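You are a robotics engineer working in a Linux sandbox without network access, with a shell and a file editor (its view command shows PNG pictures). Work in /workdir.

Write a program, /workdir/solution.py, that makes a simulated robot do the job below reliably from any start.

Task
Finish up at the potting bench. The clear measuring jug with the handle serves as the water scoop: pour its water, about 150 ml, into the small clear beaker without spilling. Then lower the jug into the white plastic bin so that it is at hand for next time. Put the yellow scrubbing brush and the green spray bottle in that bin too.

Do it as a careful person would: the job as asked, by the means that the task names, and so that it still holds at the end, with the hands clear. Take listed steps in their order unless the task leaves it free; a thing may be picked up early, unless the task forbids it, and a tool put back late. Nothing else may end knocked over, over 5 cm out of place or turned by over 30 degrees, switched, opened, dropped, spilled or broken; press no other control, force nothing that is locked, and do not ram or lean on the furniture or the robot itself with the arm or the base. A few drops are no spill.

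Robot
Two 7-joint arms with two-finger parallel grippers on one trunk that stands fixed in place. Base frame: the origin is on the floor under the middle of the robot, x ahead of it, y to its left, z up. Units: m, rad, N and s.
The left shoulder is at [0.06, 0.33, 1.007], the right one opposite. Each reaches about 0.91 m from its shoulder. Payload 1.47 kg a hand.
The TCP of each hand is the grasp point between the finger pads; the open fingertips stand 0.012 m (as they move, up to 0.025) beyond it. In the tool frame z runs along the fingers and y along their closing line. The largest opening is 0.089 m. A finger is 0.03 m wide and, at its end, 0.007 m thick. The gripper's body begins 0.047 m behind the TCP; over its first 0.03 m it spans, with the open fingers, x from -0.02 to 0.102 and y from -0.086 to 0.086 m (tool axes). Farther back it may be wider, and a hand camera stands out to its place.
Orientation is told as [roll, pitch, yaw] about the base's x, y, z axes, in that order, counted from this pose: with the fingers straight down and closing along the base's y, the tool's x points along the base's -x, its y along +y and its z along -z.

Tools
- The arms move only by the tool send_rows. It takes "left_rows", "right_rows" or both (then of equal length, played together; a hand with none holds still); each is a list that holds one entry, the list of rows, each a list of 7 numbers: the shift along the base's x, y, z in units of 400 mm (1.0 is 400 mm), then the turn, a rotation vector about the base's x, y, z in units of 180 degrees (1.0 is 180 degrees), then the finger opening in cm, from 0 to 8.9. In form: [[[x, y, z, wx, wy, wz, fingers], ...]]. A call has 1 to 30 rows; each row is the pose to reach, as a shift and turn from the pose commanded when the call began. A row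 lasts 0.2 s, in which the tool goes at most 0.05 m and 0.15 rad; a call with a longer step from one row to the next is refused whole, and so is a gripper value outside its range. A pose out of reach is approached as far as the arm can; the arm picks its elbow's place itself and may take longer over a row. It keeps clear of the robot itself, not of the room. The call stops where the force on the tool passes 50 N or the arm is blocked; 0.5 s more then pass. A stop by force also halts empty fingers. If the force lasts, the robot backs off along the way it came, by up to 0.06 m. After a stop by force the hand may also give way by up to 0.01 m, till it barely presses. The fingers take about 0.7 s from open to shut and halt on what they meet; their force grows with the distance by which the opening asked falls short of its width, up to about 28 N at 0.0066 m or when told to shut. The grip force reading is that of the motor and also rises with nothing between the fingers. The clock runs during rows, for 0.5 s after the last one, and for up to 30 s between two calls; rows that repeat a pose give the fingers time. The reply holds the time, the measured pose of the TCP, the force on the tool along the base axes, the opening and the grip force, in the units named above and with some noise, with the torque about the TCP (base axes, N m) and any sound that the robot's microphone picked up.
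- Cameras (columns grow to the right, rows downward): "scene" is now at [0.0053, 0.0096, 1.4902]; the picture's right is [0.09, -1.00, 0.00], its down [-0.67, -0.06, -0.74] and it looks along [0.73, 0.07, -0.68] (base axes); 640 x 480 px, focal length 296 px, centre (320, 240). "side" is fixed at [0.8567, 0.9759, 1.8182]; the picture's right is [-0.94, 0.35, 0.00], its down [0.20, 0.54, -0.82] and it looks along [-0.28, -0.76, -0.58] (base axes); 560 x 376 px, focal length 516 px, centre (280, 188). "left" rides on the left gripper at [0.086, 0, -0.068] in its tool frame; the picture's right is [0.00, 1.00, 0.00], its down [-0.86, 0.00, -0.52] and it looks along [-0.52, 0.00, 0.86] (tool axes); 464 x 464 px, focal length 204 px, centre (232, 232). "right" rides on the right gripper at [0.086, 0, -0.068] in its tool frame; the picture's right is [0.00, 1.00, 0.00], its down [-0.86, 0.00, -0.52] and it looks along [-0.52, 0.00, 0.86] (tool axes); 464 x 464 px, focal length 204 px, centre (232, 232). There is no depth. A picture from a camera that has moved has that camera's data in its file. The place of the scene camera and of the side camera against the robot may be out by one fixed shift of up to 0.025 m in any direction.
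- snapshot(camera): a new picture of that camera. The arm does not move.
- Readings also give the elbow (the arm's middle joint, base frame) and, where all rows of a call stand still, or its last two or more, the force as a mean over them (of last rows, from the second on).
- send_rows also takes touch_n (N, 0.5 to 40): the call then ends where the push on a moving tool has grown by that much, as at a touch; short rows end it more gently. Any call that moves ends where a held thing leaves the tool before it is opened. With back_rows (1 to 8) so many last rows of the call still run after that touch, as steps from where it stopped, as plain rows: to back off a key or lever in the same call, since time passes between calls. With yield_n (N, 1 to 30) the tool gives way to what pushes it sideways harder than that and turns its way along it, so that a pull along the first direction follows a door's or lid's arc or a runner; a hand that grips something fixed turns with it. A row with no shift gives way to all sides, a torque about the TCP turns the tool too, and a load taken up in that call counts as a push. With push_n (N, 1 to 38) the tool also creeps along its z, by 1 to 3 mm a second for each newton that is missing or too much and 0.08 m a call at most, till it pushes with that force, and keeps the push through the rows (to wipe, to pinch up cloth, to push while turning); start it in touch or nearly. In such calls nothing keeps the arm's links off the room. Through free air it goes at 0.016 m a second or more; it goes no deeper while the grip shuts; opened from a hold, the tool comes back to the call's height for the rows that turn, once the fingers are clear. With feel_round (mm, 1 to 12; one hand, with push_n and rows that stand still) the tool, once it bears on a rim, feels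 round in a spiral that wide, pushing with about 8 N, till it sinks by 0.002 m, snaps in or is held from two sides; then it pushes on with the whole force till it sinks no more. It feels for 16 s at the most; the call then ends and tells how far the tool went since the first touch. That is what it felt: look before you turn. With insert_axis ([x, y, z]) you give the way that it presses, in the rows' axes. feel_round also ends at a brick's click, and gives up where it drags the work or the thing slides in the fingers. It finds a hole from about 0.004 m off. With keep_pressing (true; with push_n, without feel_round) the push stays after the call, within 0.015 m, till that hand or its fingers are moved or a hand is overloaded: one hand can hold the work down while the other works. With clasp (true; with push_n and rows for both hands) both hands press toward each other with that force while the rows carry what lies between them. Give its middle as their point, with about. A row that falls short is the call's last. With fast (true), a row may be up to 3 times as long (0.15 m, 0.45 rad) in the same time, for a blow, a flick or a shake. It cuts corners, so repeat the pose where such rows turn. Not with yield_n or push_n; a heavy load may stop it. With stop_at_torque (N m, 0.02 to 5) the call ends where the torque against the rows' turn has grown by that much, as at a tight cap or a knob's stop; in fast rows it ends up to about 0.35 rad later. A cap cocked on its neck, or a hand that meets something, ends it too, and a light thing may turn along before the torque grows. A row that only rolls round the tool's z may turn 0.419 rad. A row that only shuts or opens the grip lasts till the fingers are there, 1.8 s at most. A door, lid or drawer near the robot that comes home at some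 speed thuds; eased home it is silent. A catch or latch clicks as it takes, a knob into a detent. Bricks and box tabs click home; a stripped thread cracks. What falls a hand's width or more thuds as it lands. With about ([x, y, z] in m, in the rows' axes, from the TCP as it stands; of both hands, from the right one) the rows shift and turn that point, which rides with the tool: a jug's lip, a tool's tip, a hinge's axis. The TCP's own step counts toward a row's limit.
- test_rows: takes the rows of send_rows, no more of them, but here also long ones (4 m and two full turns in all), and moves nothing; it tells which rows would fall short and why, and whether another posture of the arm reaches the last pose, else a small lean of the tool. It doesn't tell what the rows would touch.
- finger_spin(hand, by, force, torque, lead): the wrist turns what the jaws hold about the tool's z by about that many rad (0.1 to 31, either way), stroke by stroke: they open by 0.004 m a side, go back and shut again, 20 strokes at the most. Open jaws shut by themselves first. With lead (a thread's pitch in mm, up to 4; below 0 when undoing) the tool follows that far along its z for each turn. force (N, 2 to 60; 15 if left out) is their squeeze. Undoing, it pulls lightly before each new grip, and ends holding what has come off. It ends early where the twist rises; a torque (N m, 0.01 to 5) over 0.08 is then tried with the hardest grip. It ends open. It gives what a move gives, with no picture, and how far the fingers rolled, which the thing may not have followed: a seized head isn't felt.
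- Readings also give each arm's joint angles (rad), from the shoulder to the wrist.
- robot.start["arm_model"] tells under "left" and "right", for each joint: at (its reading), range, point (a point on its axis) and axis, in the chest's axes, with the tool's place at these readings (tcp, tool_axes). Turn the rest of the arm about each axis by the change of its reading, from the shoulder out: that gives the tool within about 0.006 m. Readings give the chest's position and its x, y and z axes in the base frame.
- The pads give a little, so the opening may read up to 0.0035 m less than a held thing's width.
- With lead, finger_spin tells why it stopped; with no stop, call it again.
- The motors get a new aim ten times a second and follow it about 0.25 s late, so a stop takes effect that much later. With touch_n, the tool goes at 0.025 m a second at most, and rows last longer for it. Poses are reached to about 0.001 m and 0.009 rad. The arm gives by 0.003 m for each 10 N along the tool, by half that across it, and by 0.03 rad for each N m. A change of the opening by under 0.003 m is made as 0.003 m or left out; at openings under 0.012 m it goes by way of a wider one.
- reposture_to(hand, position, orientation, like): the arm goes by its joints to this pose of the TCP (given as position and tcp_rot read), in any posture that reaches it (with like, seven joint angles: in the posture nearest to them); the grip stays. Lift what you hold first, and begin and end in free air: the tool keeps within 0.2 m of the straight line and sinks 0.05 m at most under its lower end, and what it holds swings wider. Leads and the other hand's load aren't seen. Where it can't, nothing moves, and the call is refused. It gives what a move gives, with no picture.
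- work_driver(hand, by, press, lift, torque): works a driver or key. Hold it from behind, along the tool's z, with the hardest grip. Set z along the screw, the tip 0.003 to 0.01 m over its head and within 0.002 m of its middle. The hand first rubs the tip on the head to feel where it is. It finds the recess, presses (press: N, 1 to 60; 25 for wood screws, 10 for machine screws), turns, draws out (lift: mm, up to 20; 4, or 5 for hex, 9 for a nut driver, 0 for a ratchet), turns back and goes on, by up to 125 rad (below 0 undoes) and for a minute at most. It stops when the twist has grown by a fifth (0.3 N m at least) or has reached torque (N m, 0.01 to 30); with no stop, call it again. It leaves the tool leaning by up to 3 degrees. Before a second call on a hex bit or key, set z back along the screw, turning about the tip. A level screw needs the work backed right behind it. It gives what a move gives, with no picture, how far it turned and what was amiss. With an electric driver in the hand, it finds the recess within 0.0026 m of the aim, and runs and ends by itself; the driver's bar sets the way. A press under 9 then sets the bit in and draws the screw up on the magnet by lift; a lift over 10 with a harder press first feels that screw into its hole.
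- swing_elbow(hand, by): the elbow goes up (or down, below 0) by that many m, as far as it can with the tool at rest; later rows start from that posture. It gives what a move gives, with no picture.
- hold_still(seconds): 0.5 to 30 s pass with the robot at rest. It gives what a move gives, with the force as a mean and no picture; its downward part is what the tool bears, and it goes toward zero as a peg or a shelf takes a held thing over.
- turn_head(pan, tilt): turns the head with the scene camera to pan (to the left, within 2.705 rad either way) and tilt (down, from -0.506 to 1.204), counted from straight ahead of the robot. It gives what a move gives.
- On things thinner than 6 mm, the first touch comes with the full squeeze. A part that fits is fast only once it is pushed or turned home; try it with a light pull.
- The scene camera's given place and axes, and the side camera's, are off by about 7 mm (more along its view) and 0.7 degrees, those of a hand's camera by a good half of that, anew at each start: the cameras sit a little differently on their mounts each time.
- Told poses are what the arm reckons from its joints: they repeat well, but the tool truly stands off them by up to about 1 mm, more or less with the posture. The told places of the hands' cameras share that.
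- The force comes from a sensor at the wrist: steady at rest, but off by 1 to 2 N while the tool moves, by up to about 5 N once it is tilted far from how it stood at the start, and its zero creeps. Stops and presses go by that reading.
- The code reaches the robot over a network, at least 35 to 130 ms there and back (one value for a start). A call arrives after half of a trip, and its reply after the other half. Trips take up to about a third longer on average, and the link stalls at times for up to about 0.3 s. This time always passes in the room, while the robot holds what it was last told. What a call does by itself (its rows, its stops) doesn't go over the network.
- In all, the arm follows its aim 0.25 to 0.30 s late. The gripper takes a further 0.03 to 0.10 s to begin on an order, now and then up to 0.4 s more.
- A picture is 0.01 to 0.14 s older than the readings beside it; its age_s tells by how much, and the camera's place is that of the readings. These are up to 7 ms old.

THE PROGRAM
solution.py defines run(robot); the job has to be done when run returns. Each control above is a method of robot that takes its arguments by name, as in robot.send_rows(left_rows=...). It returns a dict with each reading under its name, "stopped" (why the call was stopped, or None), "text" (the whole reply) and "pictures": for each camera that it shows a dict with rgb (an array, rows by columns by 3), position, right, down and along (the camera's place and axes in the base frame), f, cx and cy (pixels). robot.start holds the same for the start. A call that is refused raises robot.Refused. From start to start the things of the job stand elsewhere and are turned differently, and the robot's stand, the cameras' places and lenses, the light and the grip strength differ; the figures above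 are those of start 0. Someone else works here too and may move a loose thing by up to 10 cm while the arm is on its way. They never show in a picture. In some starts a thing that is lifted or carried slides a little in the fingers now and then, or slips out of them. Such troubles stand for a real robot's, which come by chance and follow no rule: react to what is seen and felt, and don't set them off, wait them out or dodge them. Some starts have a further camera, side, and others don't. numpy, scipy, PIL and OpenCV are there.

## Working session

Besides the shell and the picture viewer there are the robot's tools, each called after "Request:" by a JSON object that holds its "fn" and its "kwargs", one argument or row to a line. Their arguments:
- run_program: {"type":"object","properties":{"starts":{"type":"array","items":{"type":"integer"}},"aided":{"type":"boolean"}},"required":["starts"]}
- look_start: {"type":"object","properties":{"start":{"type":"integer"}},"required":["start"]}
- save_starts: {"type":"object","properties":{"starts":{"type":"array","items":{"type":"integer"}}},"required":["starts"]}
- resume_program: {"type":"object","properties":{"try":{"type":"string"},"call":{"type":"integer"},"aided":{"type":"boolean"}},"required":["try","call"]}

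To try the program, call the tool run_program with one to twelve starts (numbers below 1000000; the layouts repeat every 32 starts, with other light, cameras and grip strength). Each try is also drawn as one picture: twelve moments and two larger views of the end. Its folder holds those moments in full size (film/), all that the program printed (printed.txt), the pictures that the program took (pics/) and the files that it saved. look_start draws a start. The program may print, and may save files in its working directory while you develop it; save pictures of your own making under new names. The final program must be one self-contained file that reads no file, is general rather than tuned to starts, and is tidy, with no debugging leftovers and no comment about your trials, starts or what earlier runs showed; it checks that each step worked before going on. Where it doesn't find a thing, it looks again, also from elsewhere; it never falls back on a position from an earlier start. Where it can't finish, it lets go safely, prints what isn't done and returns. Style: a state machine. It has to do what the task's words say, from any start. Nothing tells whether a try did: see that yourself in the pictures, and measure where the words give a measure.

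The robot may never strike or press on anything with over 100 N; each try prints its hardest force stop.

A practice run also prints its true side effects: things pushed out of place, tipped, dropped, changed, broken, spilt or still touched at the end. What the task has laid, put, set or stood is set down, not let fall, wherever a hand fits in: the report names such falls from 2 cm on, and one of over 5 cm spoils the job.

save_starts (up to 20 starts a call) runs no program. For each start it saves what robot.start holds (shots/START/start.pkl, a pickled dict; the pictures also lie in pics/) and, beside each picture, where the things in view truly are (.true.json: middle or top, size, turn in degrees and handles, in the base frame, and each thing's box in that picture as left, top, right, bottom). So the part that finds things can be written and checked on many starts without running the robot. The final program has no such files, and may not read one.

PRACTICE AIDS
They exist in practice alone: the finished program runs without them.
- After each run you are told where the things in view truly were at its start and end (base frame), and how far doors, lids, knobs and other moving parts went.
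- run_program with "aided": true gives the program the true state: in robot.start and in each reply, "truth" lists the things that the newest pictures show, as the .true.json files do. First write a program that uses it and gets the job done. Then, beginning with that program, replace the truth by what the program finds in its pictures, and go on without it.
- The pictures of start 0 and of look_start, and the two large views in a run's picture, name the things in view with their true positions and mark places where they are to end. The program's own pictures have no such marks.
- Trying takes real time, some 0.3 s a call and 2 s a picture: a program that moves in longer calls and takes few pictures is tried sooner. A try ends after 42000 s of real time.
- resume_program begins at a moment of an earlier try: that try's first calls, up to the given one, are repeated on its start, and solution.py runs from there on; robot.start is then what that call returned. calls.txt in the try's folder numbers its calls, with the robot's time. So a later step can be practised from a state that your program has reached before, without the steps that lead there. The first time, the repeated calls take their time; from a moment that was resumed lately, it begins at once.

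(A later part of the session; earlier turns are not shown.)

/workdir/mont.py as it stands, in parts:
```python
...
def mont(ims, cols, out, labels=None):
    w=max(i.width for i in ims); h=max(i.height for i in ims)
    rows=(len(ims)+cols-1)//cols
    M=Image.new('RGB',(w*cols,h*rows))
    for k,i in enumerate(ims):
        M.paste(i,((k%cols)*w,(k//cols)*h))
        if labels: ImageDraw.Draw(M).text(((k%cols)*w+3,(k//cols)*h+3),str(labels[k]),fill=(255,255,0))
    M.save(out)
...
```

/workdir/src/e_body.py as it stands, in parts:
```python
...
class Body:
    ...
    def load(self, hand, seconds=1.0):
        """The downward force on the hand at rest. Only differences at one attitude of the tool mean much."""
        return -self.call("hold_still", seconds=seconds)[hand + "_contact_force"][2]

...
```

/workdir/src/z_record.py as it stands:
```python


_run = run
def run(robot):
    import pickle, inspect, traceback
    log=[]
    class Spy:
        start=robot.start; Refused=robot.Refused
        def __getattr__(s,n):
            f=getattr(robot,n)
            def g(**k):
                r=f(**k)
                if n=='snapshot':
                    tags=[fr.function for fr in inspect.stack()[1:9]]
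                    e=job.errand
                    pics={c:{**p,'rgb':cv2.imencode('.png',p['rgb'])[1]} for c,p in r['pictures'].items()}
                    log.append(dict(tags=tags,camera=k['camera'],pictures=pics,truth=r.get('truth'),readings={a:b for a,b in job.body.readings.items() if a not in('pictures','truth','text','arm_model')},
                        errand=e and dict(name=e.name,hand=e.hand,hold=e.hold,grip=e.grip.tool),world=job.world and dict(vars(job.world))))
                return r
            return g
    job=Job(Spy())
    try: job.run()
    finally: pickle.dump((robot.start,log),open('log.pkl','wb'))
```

Request:
{"fn": "run_program", "kwargs": {
  "starts": [0,18],
  "aided": true
}}

```text
start 0: the program ran to its end; ended at 202 s after 122 calls; force stops 0; side effects: none; picture: runs/009_start0/film.png
truly, at the start (base frame, m): measuring jug middle [0.424, 0.272, 0.972], turned -126.0 degrees; lab beaker middle [0.462, -0.09, 0.947], turned 174.0 degrees; linen basket middle [0.769, -0.006, 0.95], turned 2.0 degrees; bench brush middle [0.671, -0.313, 0.942], turned 8.0 degrees; plant mister middle [0.664, 0.326, 1.012], turned -90.0 degrees; plant mister trigger middle [0.664, 0.357, 1.08], turned to -0.0 degrees (shut 0.0, open 20.0)
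truly, at the end (base frame, m): measuring jug middle [0.744, -0.103, 0.976], turned -175.0 degrees; lab beaker middle [0.462, -0.09, 0.947], turned 174.0 degrees; linen basket middle [0.769, -0.006, 0.95], turned 1.0 degrees; bench brush middle [0.797, 0.088, 0.946], turned 32.0 degrees; plant mister middle [0.674, 0.112, 1.016], turned -95.0 degrees; plant mister trigger middle [0.677, 0.142, 1.084], turned to -0.0 degrees (shut 0.0, open 20.0)
truly, parts that move: plant mister trigger turns from 0 (shut) to 20 (open) degrees: -0 at the start, -0 to -0 on the way, -0 at the end
t 1 0
   weight 3.2
   in hand jug True off [-0.     0.001  0.001] yaw 2 tilt 1 0
35 s: bring_to_beaker
44 s: pour
   in hand jug True off [0.001 0.    0.001] yaw 2 tilt 19 20
   in hand jug True off [0.001 0.    0.002] yaw 3 tilt 44 45
   in hand jug True off [ 0.001 -0.001  0.001] yaw 4 tilt 57 58
   in hand jug True off [ 0.001 -0.001 -0.   ] yaw 6 tilt 69 70
   in hand jug True off [ 0.001 -0.    -0.001] yaw 9 tilt 77 78
   in hand jug True off [ 0.001 -0.001 -0.001] yaw 36 tilt 87 88
   in hand jug True off [ 0.002 -0.001 -0.001] yaw -10 tilt 101 102
   poured 1.6
   in hand jug True off [ 0.001 -0.001  0.001] yaw 2 tilt 19 20
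80 s: bring
   stow cost 8.931568606106124
   in hand jug True off [0.001 0.    0.001] yaw 2 tilt 2 0
96 s: set_down
   in hand jug True off [ 0.    -0.     0.001] yaw 2 tilt 2 0
   touch True stopped in row 12 (right hand): the force on the tool changed by as much as was asked; the commanded pose now lies on the row's line, as far along as the tool got 0.9039269622160443 [-0.2, 0.1, 0.1]
105 s: survey
109 s: choose
   brush [(np.float64(2.7), 'right', False)]
109 s: approach
122 s: take
   width 0.0256 0.023 28.0 [-0.3, 0.2, -0.2]
   in hand brush True off [-0.    -0.     0.001] yaw 0 tilt 0 0
   weight 1.2999999999999998
   in hand brush True off [-0.    -0.     0.001] yaw 0 tilt 0 0
133 s: bring
   stow cost 6.683252801563216
   in hand brush True off [ 0.    -0.001  0.   ] yaw 0 tilt 0 0
143 s: set_down
   in hand brush True off [ 0.    -0.001  0.001] yaw 1 tilt 0 0
   touch True stopped in row 12 (right hand): the force on the tool changed by as much as was asked; the commanded pose now lies on the row's line, as far along as the tool got 0.9029225637484861 [0.4, -0.1, 0.2]
152 s: survey
157 s: choose
   bottle [(np.float64(4.5), 'left', False)]
157 s: approach
169 s: take
   width 0.032 0.034 28.3 [-0.1, 2.2, 2.3]
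   in hand bottle True off [ 0.001  0.001 -0.   ] yaw -8 tilt 1 0
   weight 4.3999999999999995
   in hand bottle True off [ 0.001  0.002 -0.001] yaw -8 tilt 1 0
181 s: bring
   stow cost 1.4097214319447111
   in hand bottle True off [ 0.002  0.002 -0.   ] yaw -8 tilt 0 0
187 s: set_down
   in hand bottle True off [ 0.002  0.001 -0.   ] yaw -8 tilt 1 0
   touch True stopped in row 11 (left hand): the force on the tool changed by as much as was asked; the commanded pose now lies on the row's line, as far along as the tool got 0.9047006546599585 [1.0, 0.6, -2.9]
196 s: survey
202 s: choose
202 s: finish
given up {}

start 18: the program ran to its end; ended at 142 s after 100 calls; force stops 0; side effects: spilled 152 ml or g; lab jug was dropped, not set down; something was spilt; picture: runs/009_start18/film.png
truly, at the start (base frame, m): measuring jug middle [0.55, 0.173, 0.972], turned 121.0 degrees; lab beaker middle [0.407, -0.198, 0.947], turned 178.0 degrees; linen basket middle [0.74, -0.115, 0.95], turned 84.0 degrees; bench brush middle [0.451, -0.386, 0.942], turned 146.0 degrees; plant mister middle [0.877, 0.29, 1.012], turned 90.0 degrees
truly, at the end (base frame, m): measuring jug middle [0.08, -0.983, 0.048], turned -149.0 degrees; lab beaker middle [0.407, -0.198, 0.947], turned 178.0 degrees; linen basket middle [0.74, -0.115, 0.95], turned 84.0 degrees; bench brush middle [0.671, -0.17, 0.946], turned 174.0 degrees; plant mister middle [0.677, -0.036, 1.016], turned 31.0 degrees; plant mister trigger middle [0.651, -0.052, 1.084], turned to -0.0 degrees (shut 0.0, open 20.0)
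truly, parts that move: plant mister trigger turns from 0 (shut) to 20 (open) degrees: -0 at the start, -0 to -0 on the way, -0 at the end
   width 0.0072 0.007 21.3 [1.2, -0.2, 0.2]
   in hand jug True off [0.001 0.    0.002] yaw 1 tilt 1 1
   weight 3.4
   in hand jug True off [0.    0.    0.002] yaw 1 tilt 1 0
30 s: bring_to_beaker
  trouble: the left hand fell short by 0.010 m
39 s: recover
     0.0072 {'name': 'measuring jug', 'centre': [0.267, -0.234, 1.048], 'size': [0.173, 0.12, 0.145], 'yaw': -162.0, 'tilt': 20, 'foot_top_z': [0.948, 1.147], 'handles': [[0.197, -0.257, 1.082]]}
45 s: survey
TILTED {'name': 'measuring jug', 'centre': [0.08, -0.983, 0.048], 'size': [0.173, 0.12, 0.145], 'yaw': -149.0, 'tilt': 86, 'foot_top_z': [-0.049, 0.146], 'handles': [[0.022, -1.026, 0.013]]}
50 s: choose
   jug []
50 s: choose
   brush [(np.float64(1.7), 'right', False)]
50 s: approach
64 s: take
   width 0.0255 0.023 22.1 [0.5, -0.1, 0.0]
   in hand brush True off [0. 0. 0.] yaw 0 tilt 0 0
   weight 1.5
   in hand brush True off [-0.001  0.     0.   ] yaw 0 tilt 0 0
75 s: bring
   stow cost 6.296169128166892
   in hand brush True off [-0.    -0.     0.001] yaw 0 tilt 0 0
86 s: set_down
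   in hand brush True off [-0.001  0.001  0.   ] yaw 0 tilt 0 0
   touch True stopped in row 11 (right hand): the force on the tool changed by as much as was asked; the commanded pose now lies on the row's line, as far along as the tool got 0.9038928482214269 [0.1, -0.3, -0.3]
94 s: survey
TILTED {'name': 'measuring jug', 'centre': [0.08, -0.983, 0.048], 'size': [0.173, 0.12, 0.145], 'yaw': -149.0, 'tilt': 86, 'foot_top_z': [-0.049, 0.146], 'handles': [[0.022, -1.026, 0.013]]}
99 s: choose
   bottle [(np.float64(4.6), 'left', False)]
99 s: approach
109 s: take
   width 0.0321 0.034 22.6 [-1.8, -1.2, 2.3]
   in hand bottle True off [ 0.002 -0.002 -0.002] yaw 8 tilt 0 0
   weight 4.300000000000001
   in hand bottle True off [ 0.002 -0.002 -0.002] yaw 8 tilt 0 0
121 s: bring
   stow cost 1.463826329544478
   in hand bottle True off [-0.001 -0.002 -0.002] yaw 8 tilt 1 0
129 s: set_down
   in hand bottle True off [-0.001 -0.003 -0.002] yaw 7 tilt 0 0
   touch True stopped in row 10 (left hand): the force on the tool changed by as much as was asked; the commanded pose now lies on the row's line, as far along as the tool got 0.906402576954399 [0.8, -1.6, -2.4]
138 s: survey
TILTED {'name': 'measuring jug', 'centre': [0.08, -0.983, 0.048], 'size': [0.173, 0.12, 0.145], 'yaw': -149.0, 'tilt': 86, 'foot_top_z': [-0.049, 0.146], 'handles': [[0.022, -1.026, 0.013]]}
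142 s: choose
142 s: finish
given up {'jug': 'out of reach'}
```

```bash
cd /workdir; cat > ld.py <<'E'
import pickle, cv2, numpy as np, glob
def load_log(d):
    st,log=pickle.load(open(d+'/log.pkl','rb'))
    for e in log:
        for p in e['pictures'].values(): p['rgb']=cv2.imdecode(p['rgb'],1)
        e['pic']=e['pictures'][e['camera']]
    return st,log
E
python3 -c "
from ld import *; from mont import *
st,log=load_log('runs/009_start18')
for e in log[:10]: print(e['tags'][2:5],e['camera'],e['readings']['left_joint angles'],e['readings']['left_position'])
st,log=load_log('runs/009_start0')
sel=log[:15]
mont([Image.fromarray(e['pic']['rgb']).resize((380,380)) for e in sel],5,'v/a.png',[e['tags'][2:5] for e in sel])
"; du -sh runs/009_start0; df -h /workdir | tail -1
```

```text
['look', 'survey', 'run'] scene [-0.061, -0.665, -0.044, 1.913, 0.168, 1.428, -0.387] [0.4002, 0.3302, 1.2696]
['look', 'survey', 'run'] left [-0.061, -0.665, -0.044, 1.913, 0.168, 1.428, -0.387] [0.4002, 0.3302, 1.2696]
['look', 'survey', 'run'] right [-0.061, -0.665, -0.044, 1.913, 0.168, 1.428, -0.387] [0.4002, 0.3302, 1.2696]
['look', 'look_at', 'approach'] left [0.07, 0.19, -0.056, 1.36, 0.447, 1.504, -1.178] [0.6028, 0.2165, 1.1533]
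['look', 'look_at', 'approach'] left [0.098, 0.176, -0.033, 1.569, 0.454, 1.311, -1.22] [0.6072, 0.1981, 1.0847]
['look', 'check_hold', 'take'] left [0.122, 0.185, -0.012, 1.723, 0.471, 1.131, -1.26] [0.6092, 0.1826, 1.0271]
['look', 'check_hold', 'take'] left [0.117, 0.182, -0.014, 1.642, 0.454, 1.216, -1.222] [0.6091, 0.1825, 1.0572]
['look', 'recover', 'run'] left [0.353, 0.169, 0.899, 1.597, -0.206, 1.285, 1.435] [0.2876, -0.1699, 1.0897]
['look', 'recover', 'run'] scene [0.353, 0.169, 0.899, 1.597, -0.206, 1.285, 1.435] [0.2876, -0.1699, 1.0897]
['look', 'survey', 'run'] scene [-0.072, -0.665, -0.031, 1.911, 0.166, 1.429, -0.384] [0.4, 0.3296, 1.2699]
38M	runs/009_start0
/dev/vda        252G  1.7G   80G   3% /
```

View /workdir/v/a.png

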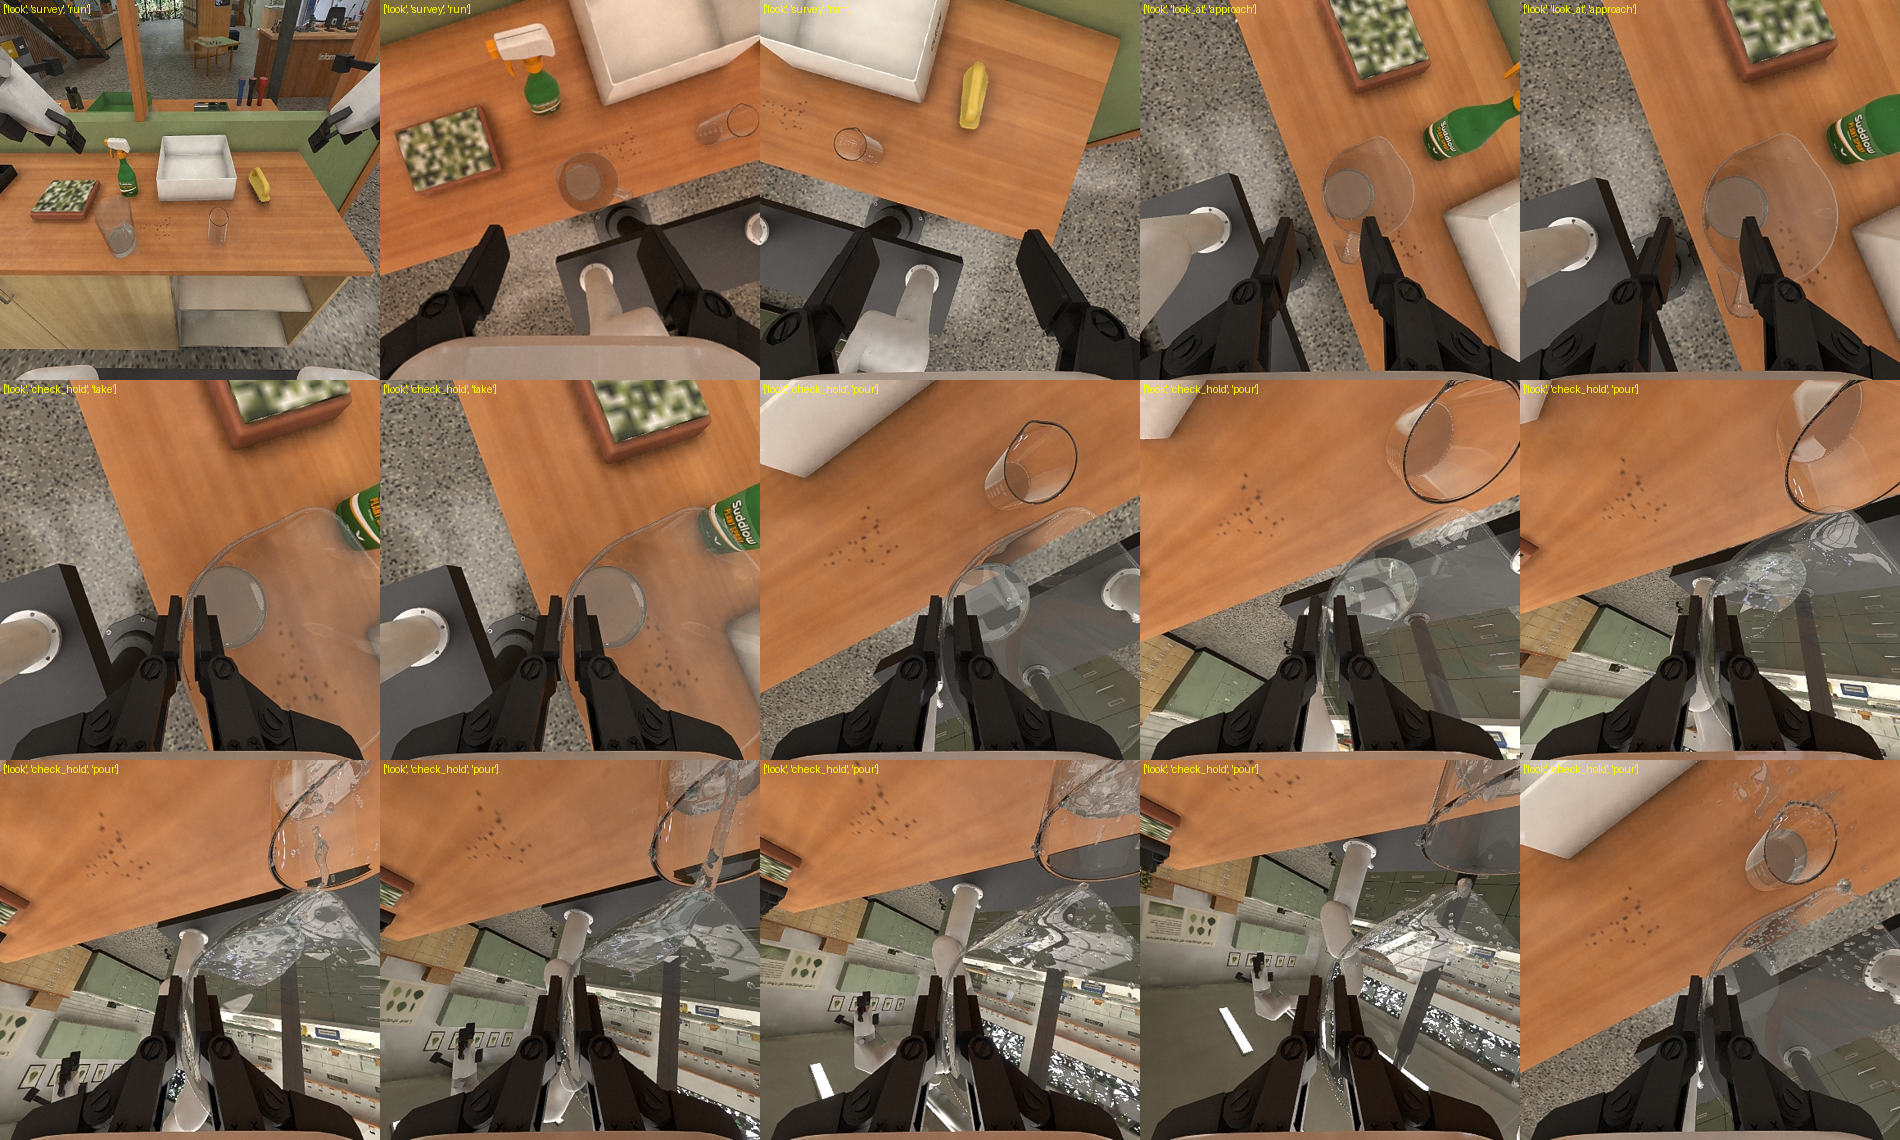

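```bash
cd /workdir && ls -la . src runs | head -100 && cat build.sh && cat src/a_geometry.py
```

```text
.:
total 136
drwxr-xr-x  9 agent agent  4096 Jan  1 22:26 .
drwxr-xr-x 22 root  root   4096 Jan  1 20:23 ..
drwxr-xr-x  2 agent agent  4096 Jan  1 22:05 __pycache__
-rw-r--r--  1 agent agent   742 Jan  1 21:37 an1.py
-rw-r--r--  1 agent agent   566 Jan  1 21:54 an2.py
-rw-r--r--  1 agent agent  3139 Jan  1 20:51 base.py
-rwxr-xr-x  1 agent agent   411 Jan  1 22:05 build.sh
-rw-r--r--  1 agent agent   258 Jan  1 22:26 ld.py
-rw-r--r--  1 agent agent   651 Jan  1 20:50 mont.py
-rw-r--r--  1 agent agent   795 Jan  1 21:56 offline.py
-rw-r--r--  1 agent agent  1588 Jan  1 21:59 op1.py
drwxr-xr-x  2 agent agent  4096 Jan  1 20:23 pics
-rw-r--r--  1 agent agent   866 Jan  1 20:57 rect.py
drwxr-xr-x 10 agent agent  4096 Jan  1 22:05 runs
drwxr-xr-x 34 agent agent  4096 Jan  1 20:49 shots
-rw-r--r--  1 agent agent 55784 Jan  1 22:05 solution.py
drwxr-xr-x  2 agent agent  4096 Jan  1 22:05 src
drwxr-xr-x  3 agent agent  4096 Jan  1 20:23 start0
-rw-r--r--  1 agent agent   626 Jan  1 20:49 summ.py
-rw-r--r--  1 agent agent  2535 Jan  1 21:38 t1.py
drwxr-xr-x  2 agent agent  4096 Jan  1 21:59 v

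runs:
total 40
drwxr-xr-x 10 agent agent 4096 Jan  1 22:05 .
drwxr-xr-x  9 agent agent 4096 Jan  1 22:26 ..
drwxr-xr-x  4 agent agent 4096 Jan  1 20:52 003_start7
drwxr-xr-x  4 agent agent 4096 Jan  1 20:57 004_start18
drwxr-xr-x  4 agent agent 4096 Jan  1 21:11 005_start17
drwxr-xr-x  4 agent agent 4096 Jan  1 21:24 006_start24
drwxr-xr-x  4 agent agent 4096 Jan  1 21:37 007_start15
drwxr-xr-x  4 agent agent 4096 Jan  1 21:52 008_start24
drwxr-xr-x  4 agent agent 4096 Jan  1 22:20 009_start0
drwxr-xr-x  4 agent agent 4096 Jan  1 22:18 009_start18

src:
total 76
drwxr-xr-x 2 agent agent  4096 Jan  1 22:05 .
drwxr-xr-x 9 agent agent  4096 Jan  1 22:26 ..
-rw-r--r-- 1 agent agent 10894 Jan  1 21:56 a_geometry.py
-rw-r--r-- 1 agent agent  5825 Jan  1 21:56 b_arm.py
-rw-r--r-- 1 agent agent 18062 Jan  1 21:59 c_plan.py
-rw-r--r-- 1 agent agent  1553 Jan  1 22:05 d_eyes_aided.py
-rw-r--r-- 1 agent agent  4023 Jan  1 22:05 e_body.py
-rw-r--r-- 1 agent agent 14438 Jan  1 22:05 f_job.py
-rw-r--r-- 1 agent agent   989 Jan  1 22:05 z_record.py
#!/bin/bash
cd /workdir/src
case $1 in
 aided) cat a_geometry.py b_arm.py c_plan.py d_eyes_aided.py e_body.py f_job.py z_record.py > ../solution.py;;
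 record) cat a_geometry.py b_arm.py c_plan.py d_eyes.py e_body.py f_job.py z_record.py > ../solution.py;;
 *) cat a_geometry.py b_arm.py c_plan.py d_eyes.py e_body.py f_job.py > ../solution.py;;
esac
python3 -m py_compile ../solution.py && wc -l ../solution.py
"""Potting bench: pour the jug's water into the beaker, then put jug, brush and spray bottle in the bin.

The things are found by fitting their known shapes to the camera pictures. Every move is first played
through on a model of the arm, to keep it within reach and clear of the room. A state machine (Job)
runs the steps, checks each one, and goes back to looking whenever a check fails.
"""
import itertools
from dataclasses import dataclass, field, replace

import cv2
import numpy as np
from scipy import ndimage
from scipy.spatial.transform import Rotation

BENCH = 0.90          # height of the bench top
BENCH_DEPTH = 0.60
BIN_FLOOR = 0.004     # thickness of the bin's floor
HANDS = ("left", "right")
rad = np.radians


# ---------------------------------------------------------------- poses (4 x 4, in batches)

def shift(x=0.0, y=0.0, z=0.0):
    xyz = np.stack(np.broadcast_arrays(x, y, z), -1)
    out = np.tile(np.eye(4), xyz.shape[:-1] + (1, 1))
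    out[..., :3, 3] = xyz
    return out


def turn(vector):
    vector = np.asarray(vector, float)
    out = np.tile(np.eye(4), vector.shape[:-1] + (1, 1))
    out[..., :3, :3] = Rotation.from_rotvec(vector.reshape(-1, 3)).as_matrix().reshape(vector.shape + (3,))
    return out


def turn_x(angle):
    return turn(np.multiply.outer(angle, (1, 0, 0)))


def turn_y(angle):
    return turn(np.multiply.outer(angle, (0, 1, 0)))


def turn_z(angle):
    return turn(np.multiply.outer(angle, (0, 0, 1)))


def place(x, y, z, yaw=0.0):
    return shift(x, y, z) @ turn_z(yaw)


def invert(pose):
    return np.linalg.inv(pose)


def carry_points(pose, points):
    return points @ np.swapaxes(pose[..., :3, :3], -1, -2) + pose[..., None, :3, 3]


def difference(start, end):
    """The shift and the rotation vector, in base axes, that lead from one pose to another."""
    spin = end[..., :3, :3] @ np.swapaxes(start[..., :3, :3], -1, -2)
    vector = Rotation.from_matrix(spin.reshape(-1, 3, 3)).as_rotvec().reshape(spin.shape[:-1])
    return end[..., :3, 3] - start[..., :3, 3], vector


def advance(start, move, spin):
    out = turn(spin) @ start
    out[..., :3, 3] = start[..., :3, 3] + move
    return out


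def yaw_of(pose):
    return np.arctan2(pose[..., 1, 0], pose[..., 0, 0])


def tilt_of(pose):
    return np.arccos(np.clip(pose[..., 2, 2], -1, 1))


def wrap(angle):
    return (angle + np.pi) % (2 * np.pi) - np.pi


def length(vector):
    return np.linalg.norm(vector, axis=-1)


def combinations(*values):
    return np.array(list(itertools.product(*values)), float).T


FINGERS_DOWN = turn_y(np.pi)


# ---------------------------------------------------------------- the things' shapes

def ring(z, a, b=None, count=16, x=0.0):
    angle = np.linspace(0, 2 * np.pi, count, endpoint=False)
    return np.c_[x + a * np.cos(angle), (b or a) * np.sin(angle), np.full(count, z)]


def prism(outline, half_width):
    """An outline in the xz plane, drawn out along y."""
    return np.array([(x, side * half_width, z) for x, z in outline for side in (-1, 1)])


def rod(start, end, radius):
    ball = np.vstack([ring(radius * np.sin(a), radius * np.cos(a), count=8) for a in rad([-65, -25, 0, 25, 65])])
    return np.vstack([ball + start, ball + end])


def line(corners, step):
    """Evenly spaced points along a chain of corners."""
    corners = np.asarray(corners, float)
    run = np.r_[0, np.cumsum(length(np.diff(corners, axis=0)))]
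    at = np.linspace(0, run[-1], int(run[-1] / step) + 2)
    return np.stack([np.interp(at, run, column) for column in corners.T], -1)


def thin_out(points, count):
    chosen = [int(np.argmax(length(points - points.mean(0))))]
    distance = length(points - points[chosen[0]])
    while len(chosen) < count:
        chosen.append(int(np.argmax(distance)))
        distance = np.minimum(distance, length(points - points[chosen[-1]]))
    return points[chosen]


def hull_points(parts, count):
    """Points spread over a body that is made of convex parts."""
    between = [(part[:, None] * share + part[None] * (1 - share)).reshape(-1, 3)
               for part in parts for share in (0.25, 0.5)]
    return thin_out(np.vstack(between), count)


@dataclass
class Shape:
    """A kind of thing. Its frame stands in the middle of its foot, z up."""
    label: str
    solids: list                                  # for clearance: (middle, half sizes, corner radius)
    points: np.ndarray = None                     # for clearance when it is carried
    parts: list = field(default_factory=list)     # what it looks like: (colour, corners of a convex part)


JUG_HEIGHT, JUG_RIM, JUG_FOOT = 0.145, 0.0593, 0.047
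JUG_LIP = np.array([-0.0715, 0.0, 0.143])
BEAKER_HEIGHT, BEAKER_RIM = 0.095, 0.0345
BIN_HALF, BIN_HEIGHT = np.array([0.15, 0.18]), 0.10


def jug_rim():
    """The rim, from the lip round to the lip. The handle is at +x."""
    angle = rad(np.linspace(138, 0, 24))
    spout = [JUG_LIP, (-0.0703, 0.005, 0.143), (-0.0660, 0.0125, 0.1435), (-0.056, 0.0255, 0.1445)]
    half = np.vstack([spout, np.c_[JUG_RIM * np.cos(angle), JUG_RIM * np.sin(angle), np.full(24, JUG_HEIGHT)]])
    return np.vstack([half, half[-2::-1] * (1, -1, 1)])


JUG_HANDLE = np.array([(0.059, 0, 0.131), (0.082, 0, 0.131), (0.092, 0, 0.126), (0.096, 0, 0.115), (0.093, 0, 0.026)])


def jug_shape():
    wall = [ring(z, JUG_FOOT + (JUG_RIM - JUG_FOOT) * z / JUG_HEIGHT) for z in (0, 0.035, 0.07, 0.105)]
    points = np.vstack(wall + [line(jug_rim(), 0.02), line(JUG_HANDLE + (0.005, 0, 0), 0.02)])
    return Shape("jug", [((0, 0, 0.0725), (0.06, 0.06, 0.0725), 0.06),
                         ((0.015, 0, 0.08), (0.087, 0.012, 0.065), 0.005)], points)


def brush_shape():
    half = [(-0.0815, 0.012), (-0.074, 0.023), (0.038, 0.0315), (0.058, 0.024), (0.0815, 0.004)]
    block = np.array([(x, side * y, z) for x, y in half for side in (-1, 1) for z in (0.022, 0.036)])
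    bar = [(-0.066, 0, 0.040), (-0.062, 0, 0.060), (-0.048, 0, 0.072), (0.030, 0, 0.072), (0.046, 0, 0.060),
           (0.054, 0, 0.040)]
    parts = [block] + [rod(a, b, 0.012) for a, b in zip(bar, bar[1:])]
    points = hull_points([np.vstack([block, block * (0.97, 0.95, 0)])] + parts[1:], 70)
    return Shape("brush", [((0, 0, 0.018), (0.082, 0.032, 0.018), 0.015),
                           ((-0.008, 0, 0.06), (0.072, 0.012, 0.024), 0.01)],
                 points, [("yellow", part) for part in parts])


def bottle_shape():
    """The nozzle and the trigger are at -x."""
    body = np.vstack([ring(0, 0.038, 0.023), ring(0.008, 0.041, 0.026), ring(0.07, 0.041, 0.026),
                      ring(0.085, 0.037, 0.024), ring(0.13, 0.0135)])
    neck = np.vstack([ring(0.13, 0.0135), ring(0.152, 0.0135)])
    collar = np.vstack([ring(0.152, 0.0175), ring(0.172, 0.0175), ring(0.186, 0.013)])
    trigger = prism([(-0.033, 0.196), (-0.043, 0.196), (-0.048, 0.168), (-0.045, 0.149), (-0.039, 0.149)], 0.005)
    nozzle = prism([(-0.057, 0.203), (-0.057, 0.221), (-0.044, 0.221), (-0.044, 0.203)], 0.009)
    head = prism([(-0.044, 0.225), (0.022, 0.222), (0.033, 0.214), (0.036, 0.187), (-0.015, 0.19),
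                  (-0.044, 0.198)], 0.0135)
    tail = prism([(0.033, 0.214), (0.042, 0.176), (0.036, 0.174), (0.02, 0.187)], 0.0135)
    parts = [("green", body), ("green", neck), ("orange", collar), ("orange", trigger), ("orange", nozzle),
             ("white", head), ("white", tail)]
    return Shape("spray bottle", [((0, 0, 0.05), (0.042, 0.027, 0.05), 0.022),
                                  ((0, 0, 0.125), (0.028, 0.02, 0.025), 0.018),
                                  ((-0.0075, 0, 0.187), (0.05, 0.016, 0.038), 0.005)],
                 hull_points([part for _, part in parts], 70), parts)


def bin_shape():
    (a, b), h = BIN_HALF, BIN_HEIGHT / 2
    walls = [((side * (a - 0.003), 0, h), (0.003, b, h), 0.0) for side in (-1, 1)]
    walls += [((0, side * (b - 0.003), h), (a, 0.003, h), 0.0) for side in (-1, 1)]
    corners = combinations((-a, a), (-b, b), (0, BIN_HEIGHT)).T
    return Shape("bin", walls, parts=[("white", corners)])


SHAPES = {"jug": jug_shape(), "brush": brush_shape(), "bottle": bottle_shape(), "bin": bin_shape(),
          "beaker": Shape("beaker", [((0, 0, BEAKER_HEIGHT / 2), (0.037, 0.037, BEAKER_HEIGHT / 2), 0.037)])}


def solids_at(name, pose):
    return [(pose @ shift(*middle), np.array(half), radius) for middle, half, radius in SHAPES[name].solids]


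def box_solid(low, high):
    low, high = np.array(low, float), np.array(high, float)
    return shift(*(low + high) / 2), (high - low) / 2, 0.0


def post_solid(middle, radius, half_height):
    return shift(*middle), np.array([radius, radius, half_height]), radius


def clearance(points, radii, solids, horizon=0.06):
    """The least gap between each set of balls (sets, balls, 3) and the solids, up to the horizon."""
    least = np.full(len(points), horizon, np.float32)
    points = points.astype(np.float32)
    middle = (points.max(1) + points.min(1)) / 2
    spread = length(points.max(1) - middle) + np.max(radii)

    def distance(at, pose, half, radius):
        local = np.abs((at - pose[:3, 3].astype(np.float32)) @ pose[:3, :3].astype(np.float32))
        x, y = local[..., 0] - np.float32(half[0] - radius), local[..., 1] - np.float32(half[1] - radius)
        side = np.hypot(np.maximum(x, 0), np.maximum(y, 0)) + np.minimum(np.maximum(x, y), 0) - np.float32(radius)
        top = local[..., 2] - np.float32(half[2])
        return np.hypot(np.maximum(side, 0), np.maximum(top, 0)) + np.minimum(np.maximum(side, top), 0)

    for solid in solids:
        near = distance(middle, *solid) - spread < least
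        if near.any():
            least[near] = np.minimum(least[near], (distance(points[near], *solid) - radii).min(1))
    return least


@dataclass
class World:
    """What is known of the room: the bench's edges, the things' poses, and patches of low clutter."""
    front: float
    right_end: float
    things: dict
    clutter: list

    @property
    def wall(self):
        return self.front + BENCH_DEPTH

    def furniture(self):
        return [box_solid((self.front, self.right_end, 0.0), (self.wall, 3.0, BENCH)),
                post_solid((0, 0, 1.1), 0.05, 0.5), box_solid((-0.2, -0.5, 0.0), (0.2, 0.5, 0.75))]

    def obstacles(self, without=None):
        solids = [box_solid((self.wall, -3.0, 0.0), (self.wall + 1, 3.0, 3.0))] + self.clutter
        for name, pose in self.things.items():
            if name != without:
                solids += solids_at(name, pose)
        return solids

    def moved(self, name, pose):
        return replace(self, things={**self.things, name: pose})

    def in_bin(self, name):
        local = carry_points(invert(self.things["bin"]) @ self.things[name], SHAPES[name].points)
        low = local[local[:, 2] < BIN_HEIGHT]
        return len(low) > 0 and bool((np.abs(low[:, :2]) < BIN_HALF + 0.012).all())
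```

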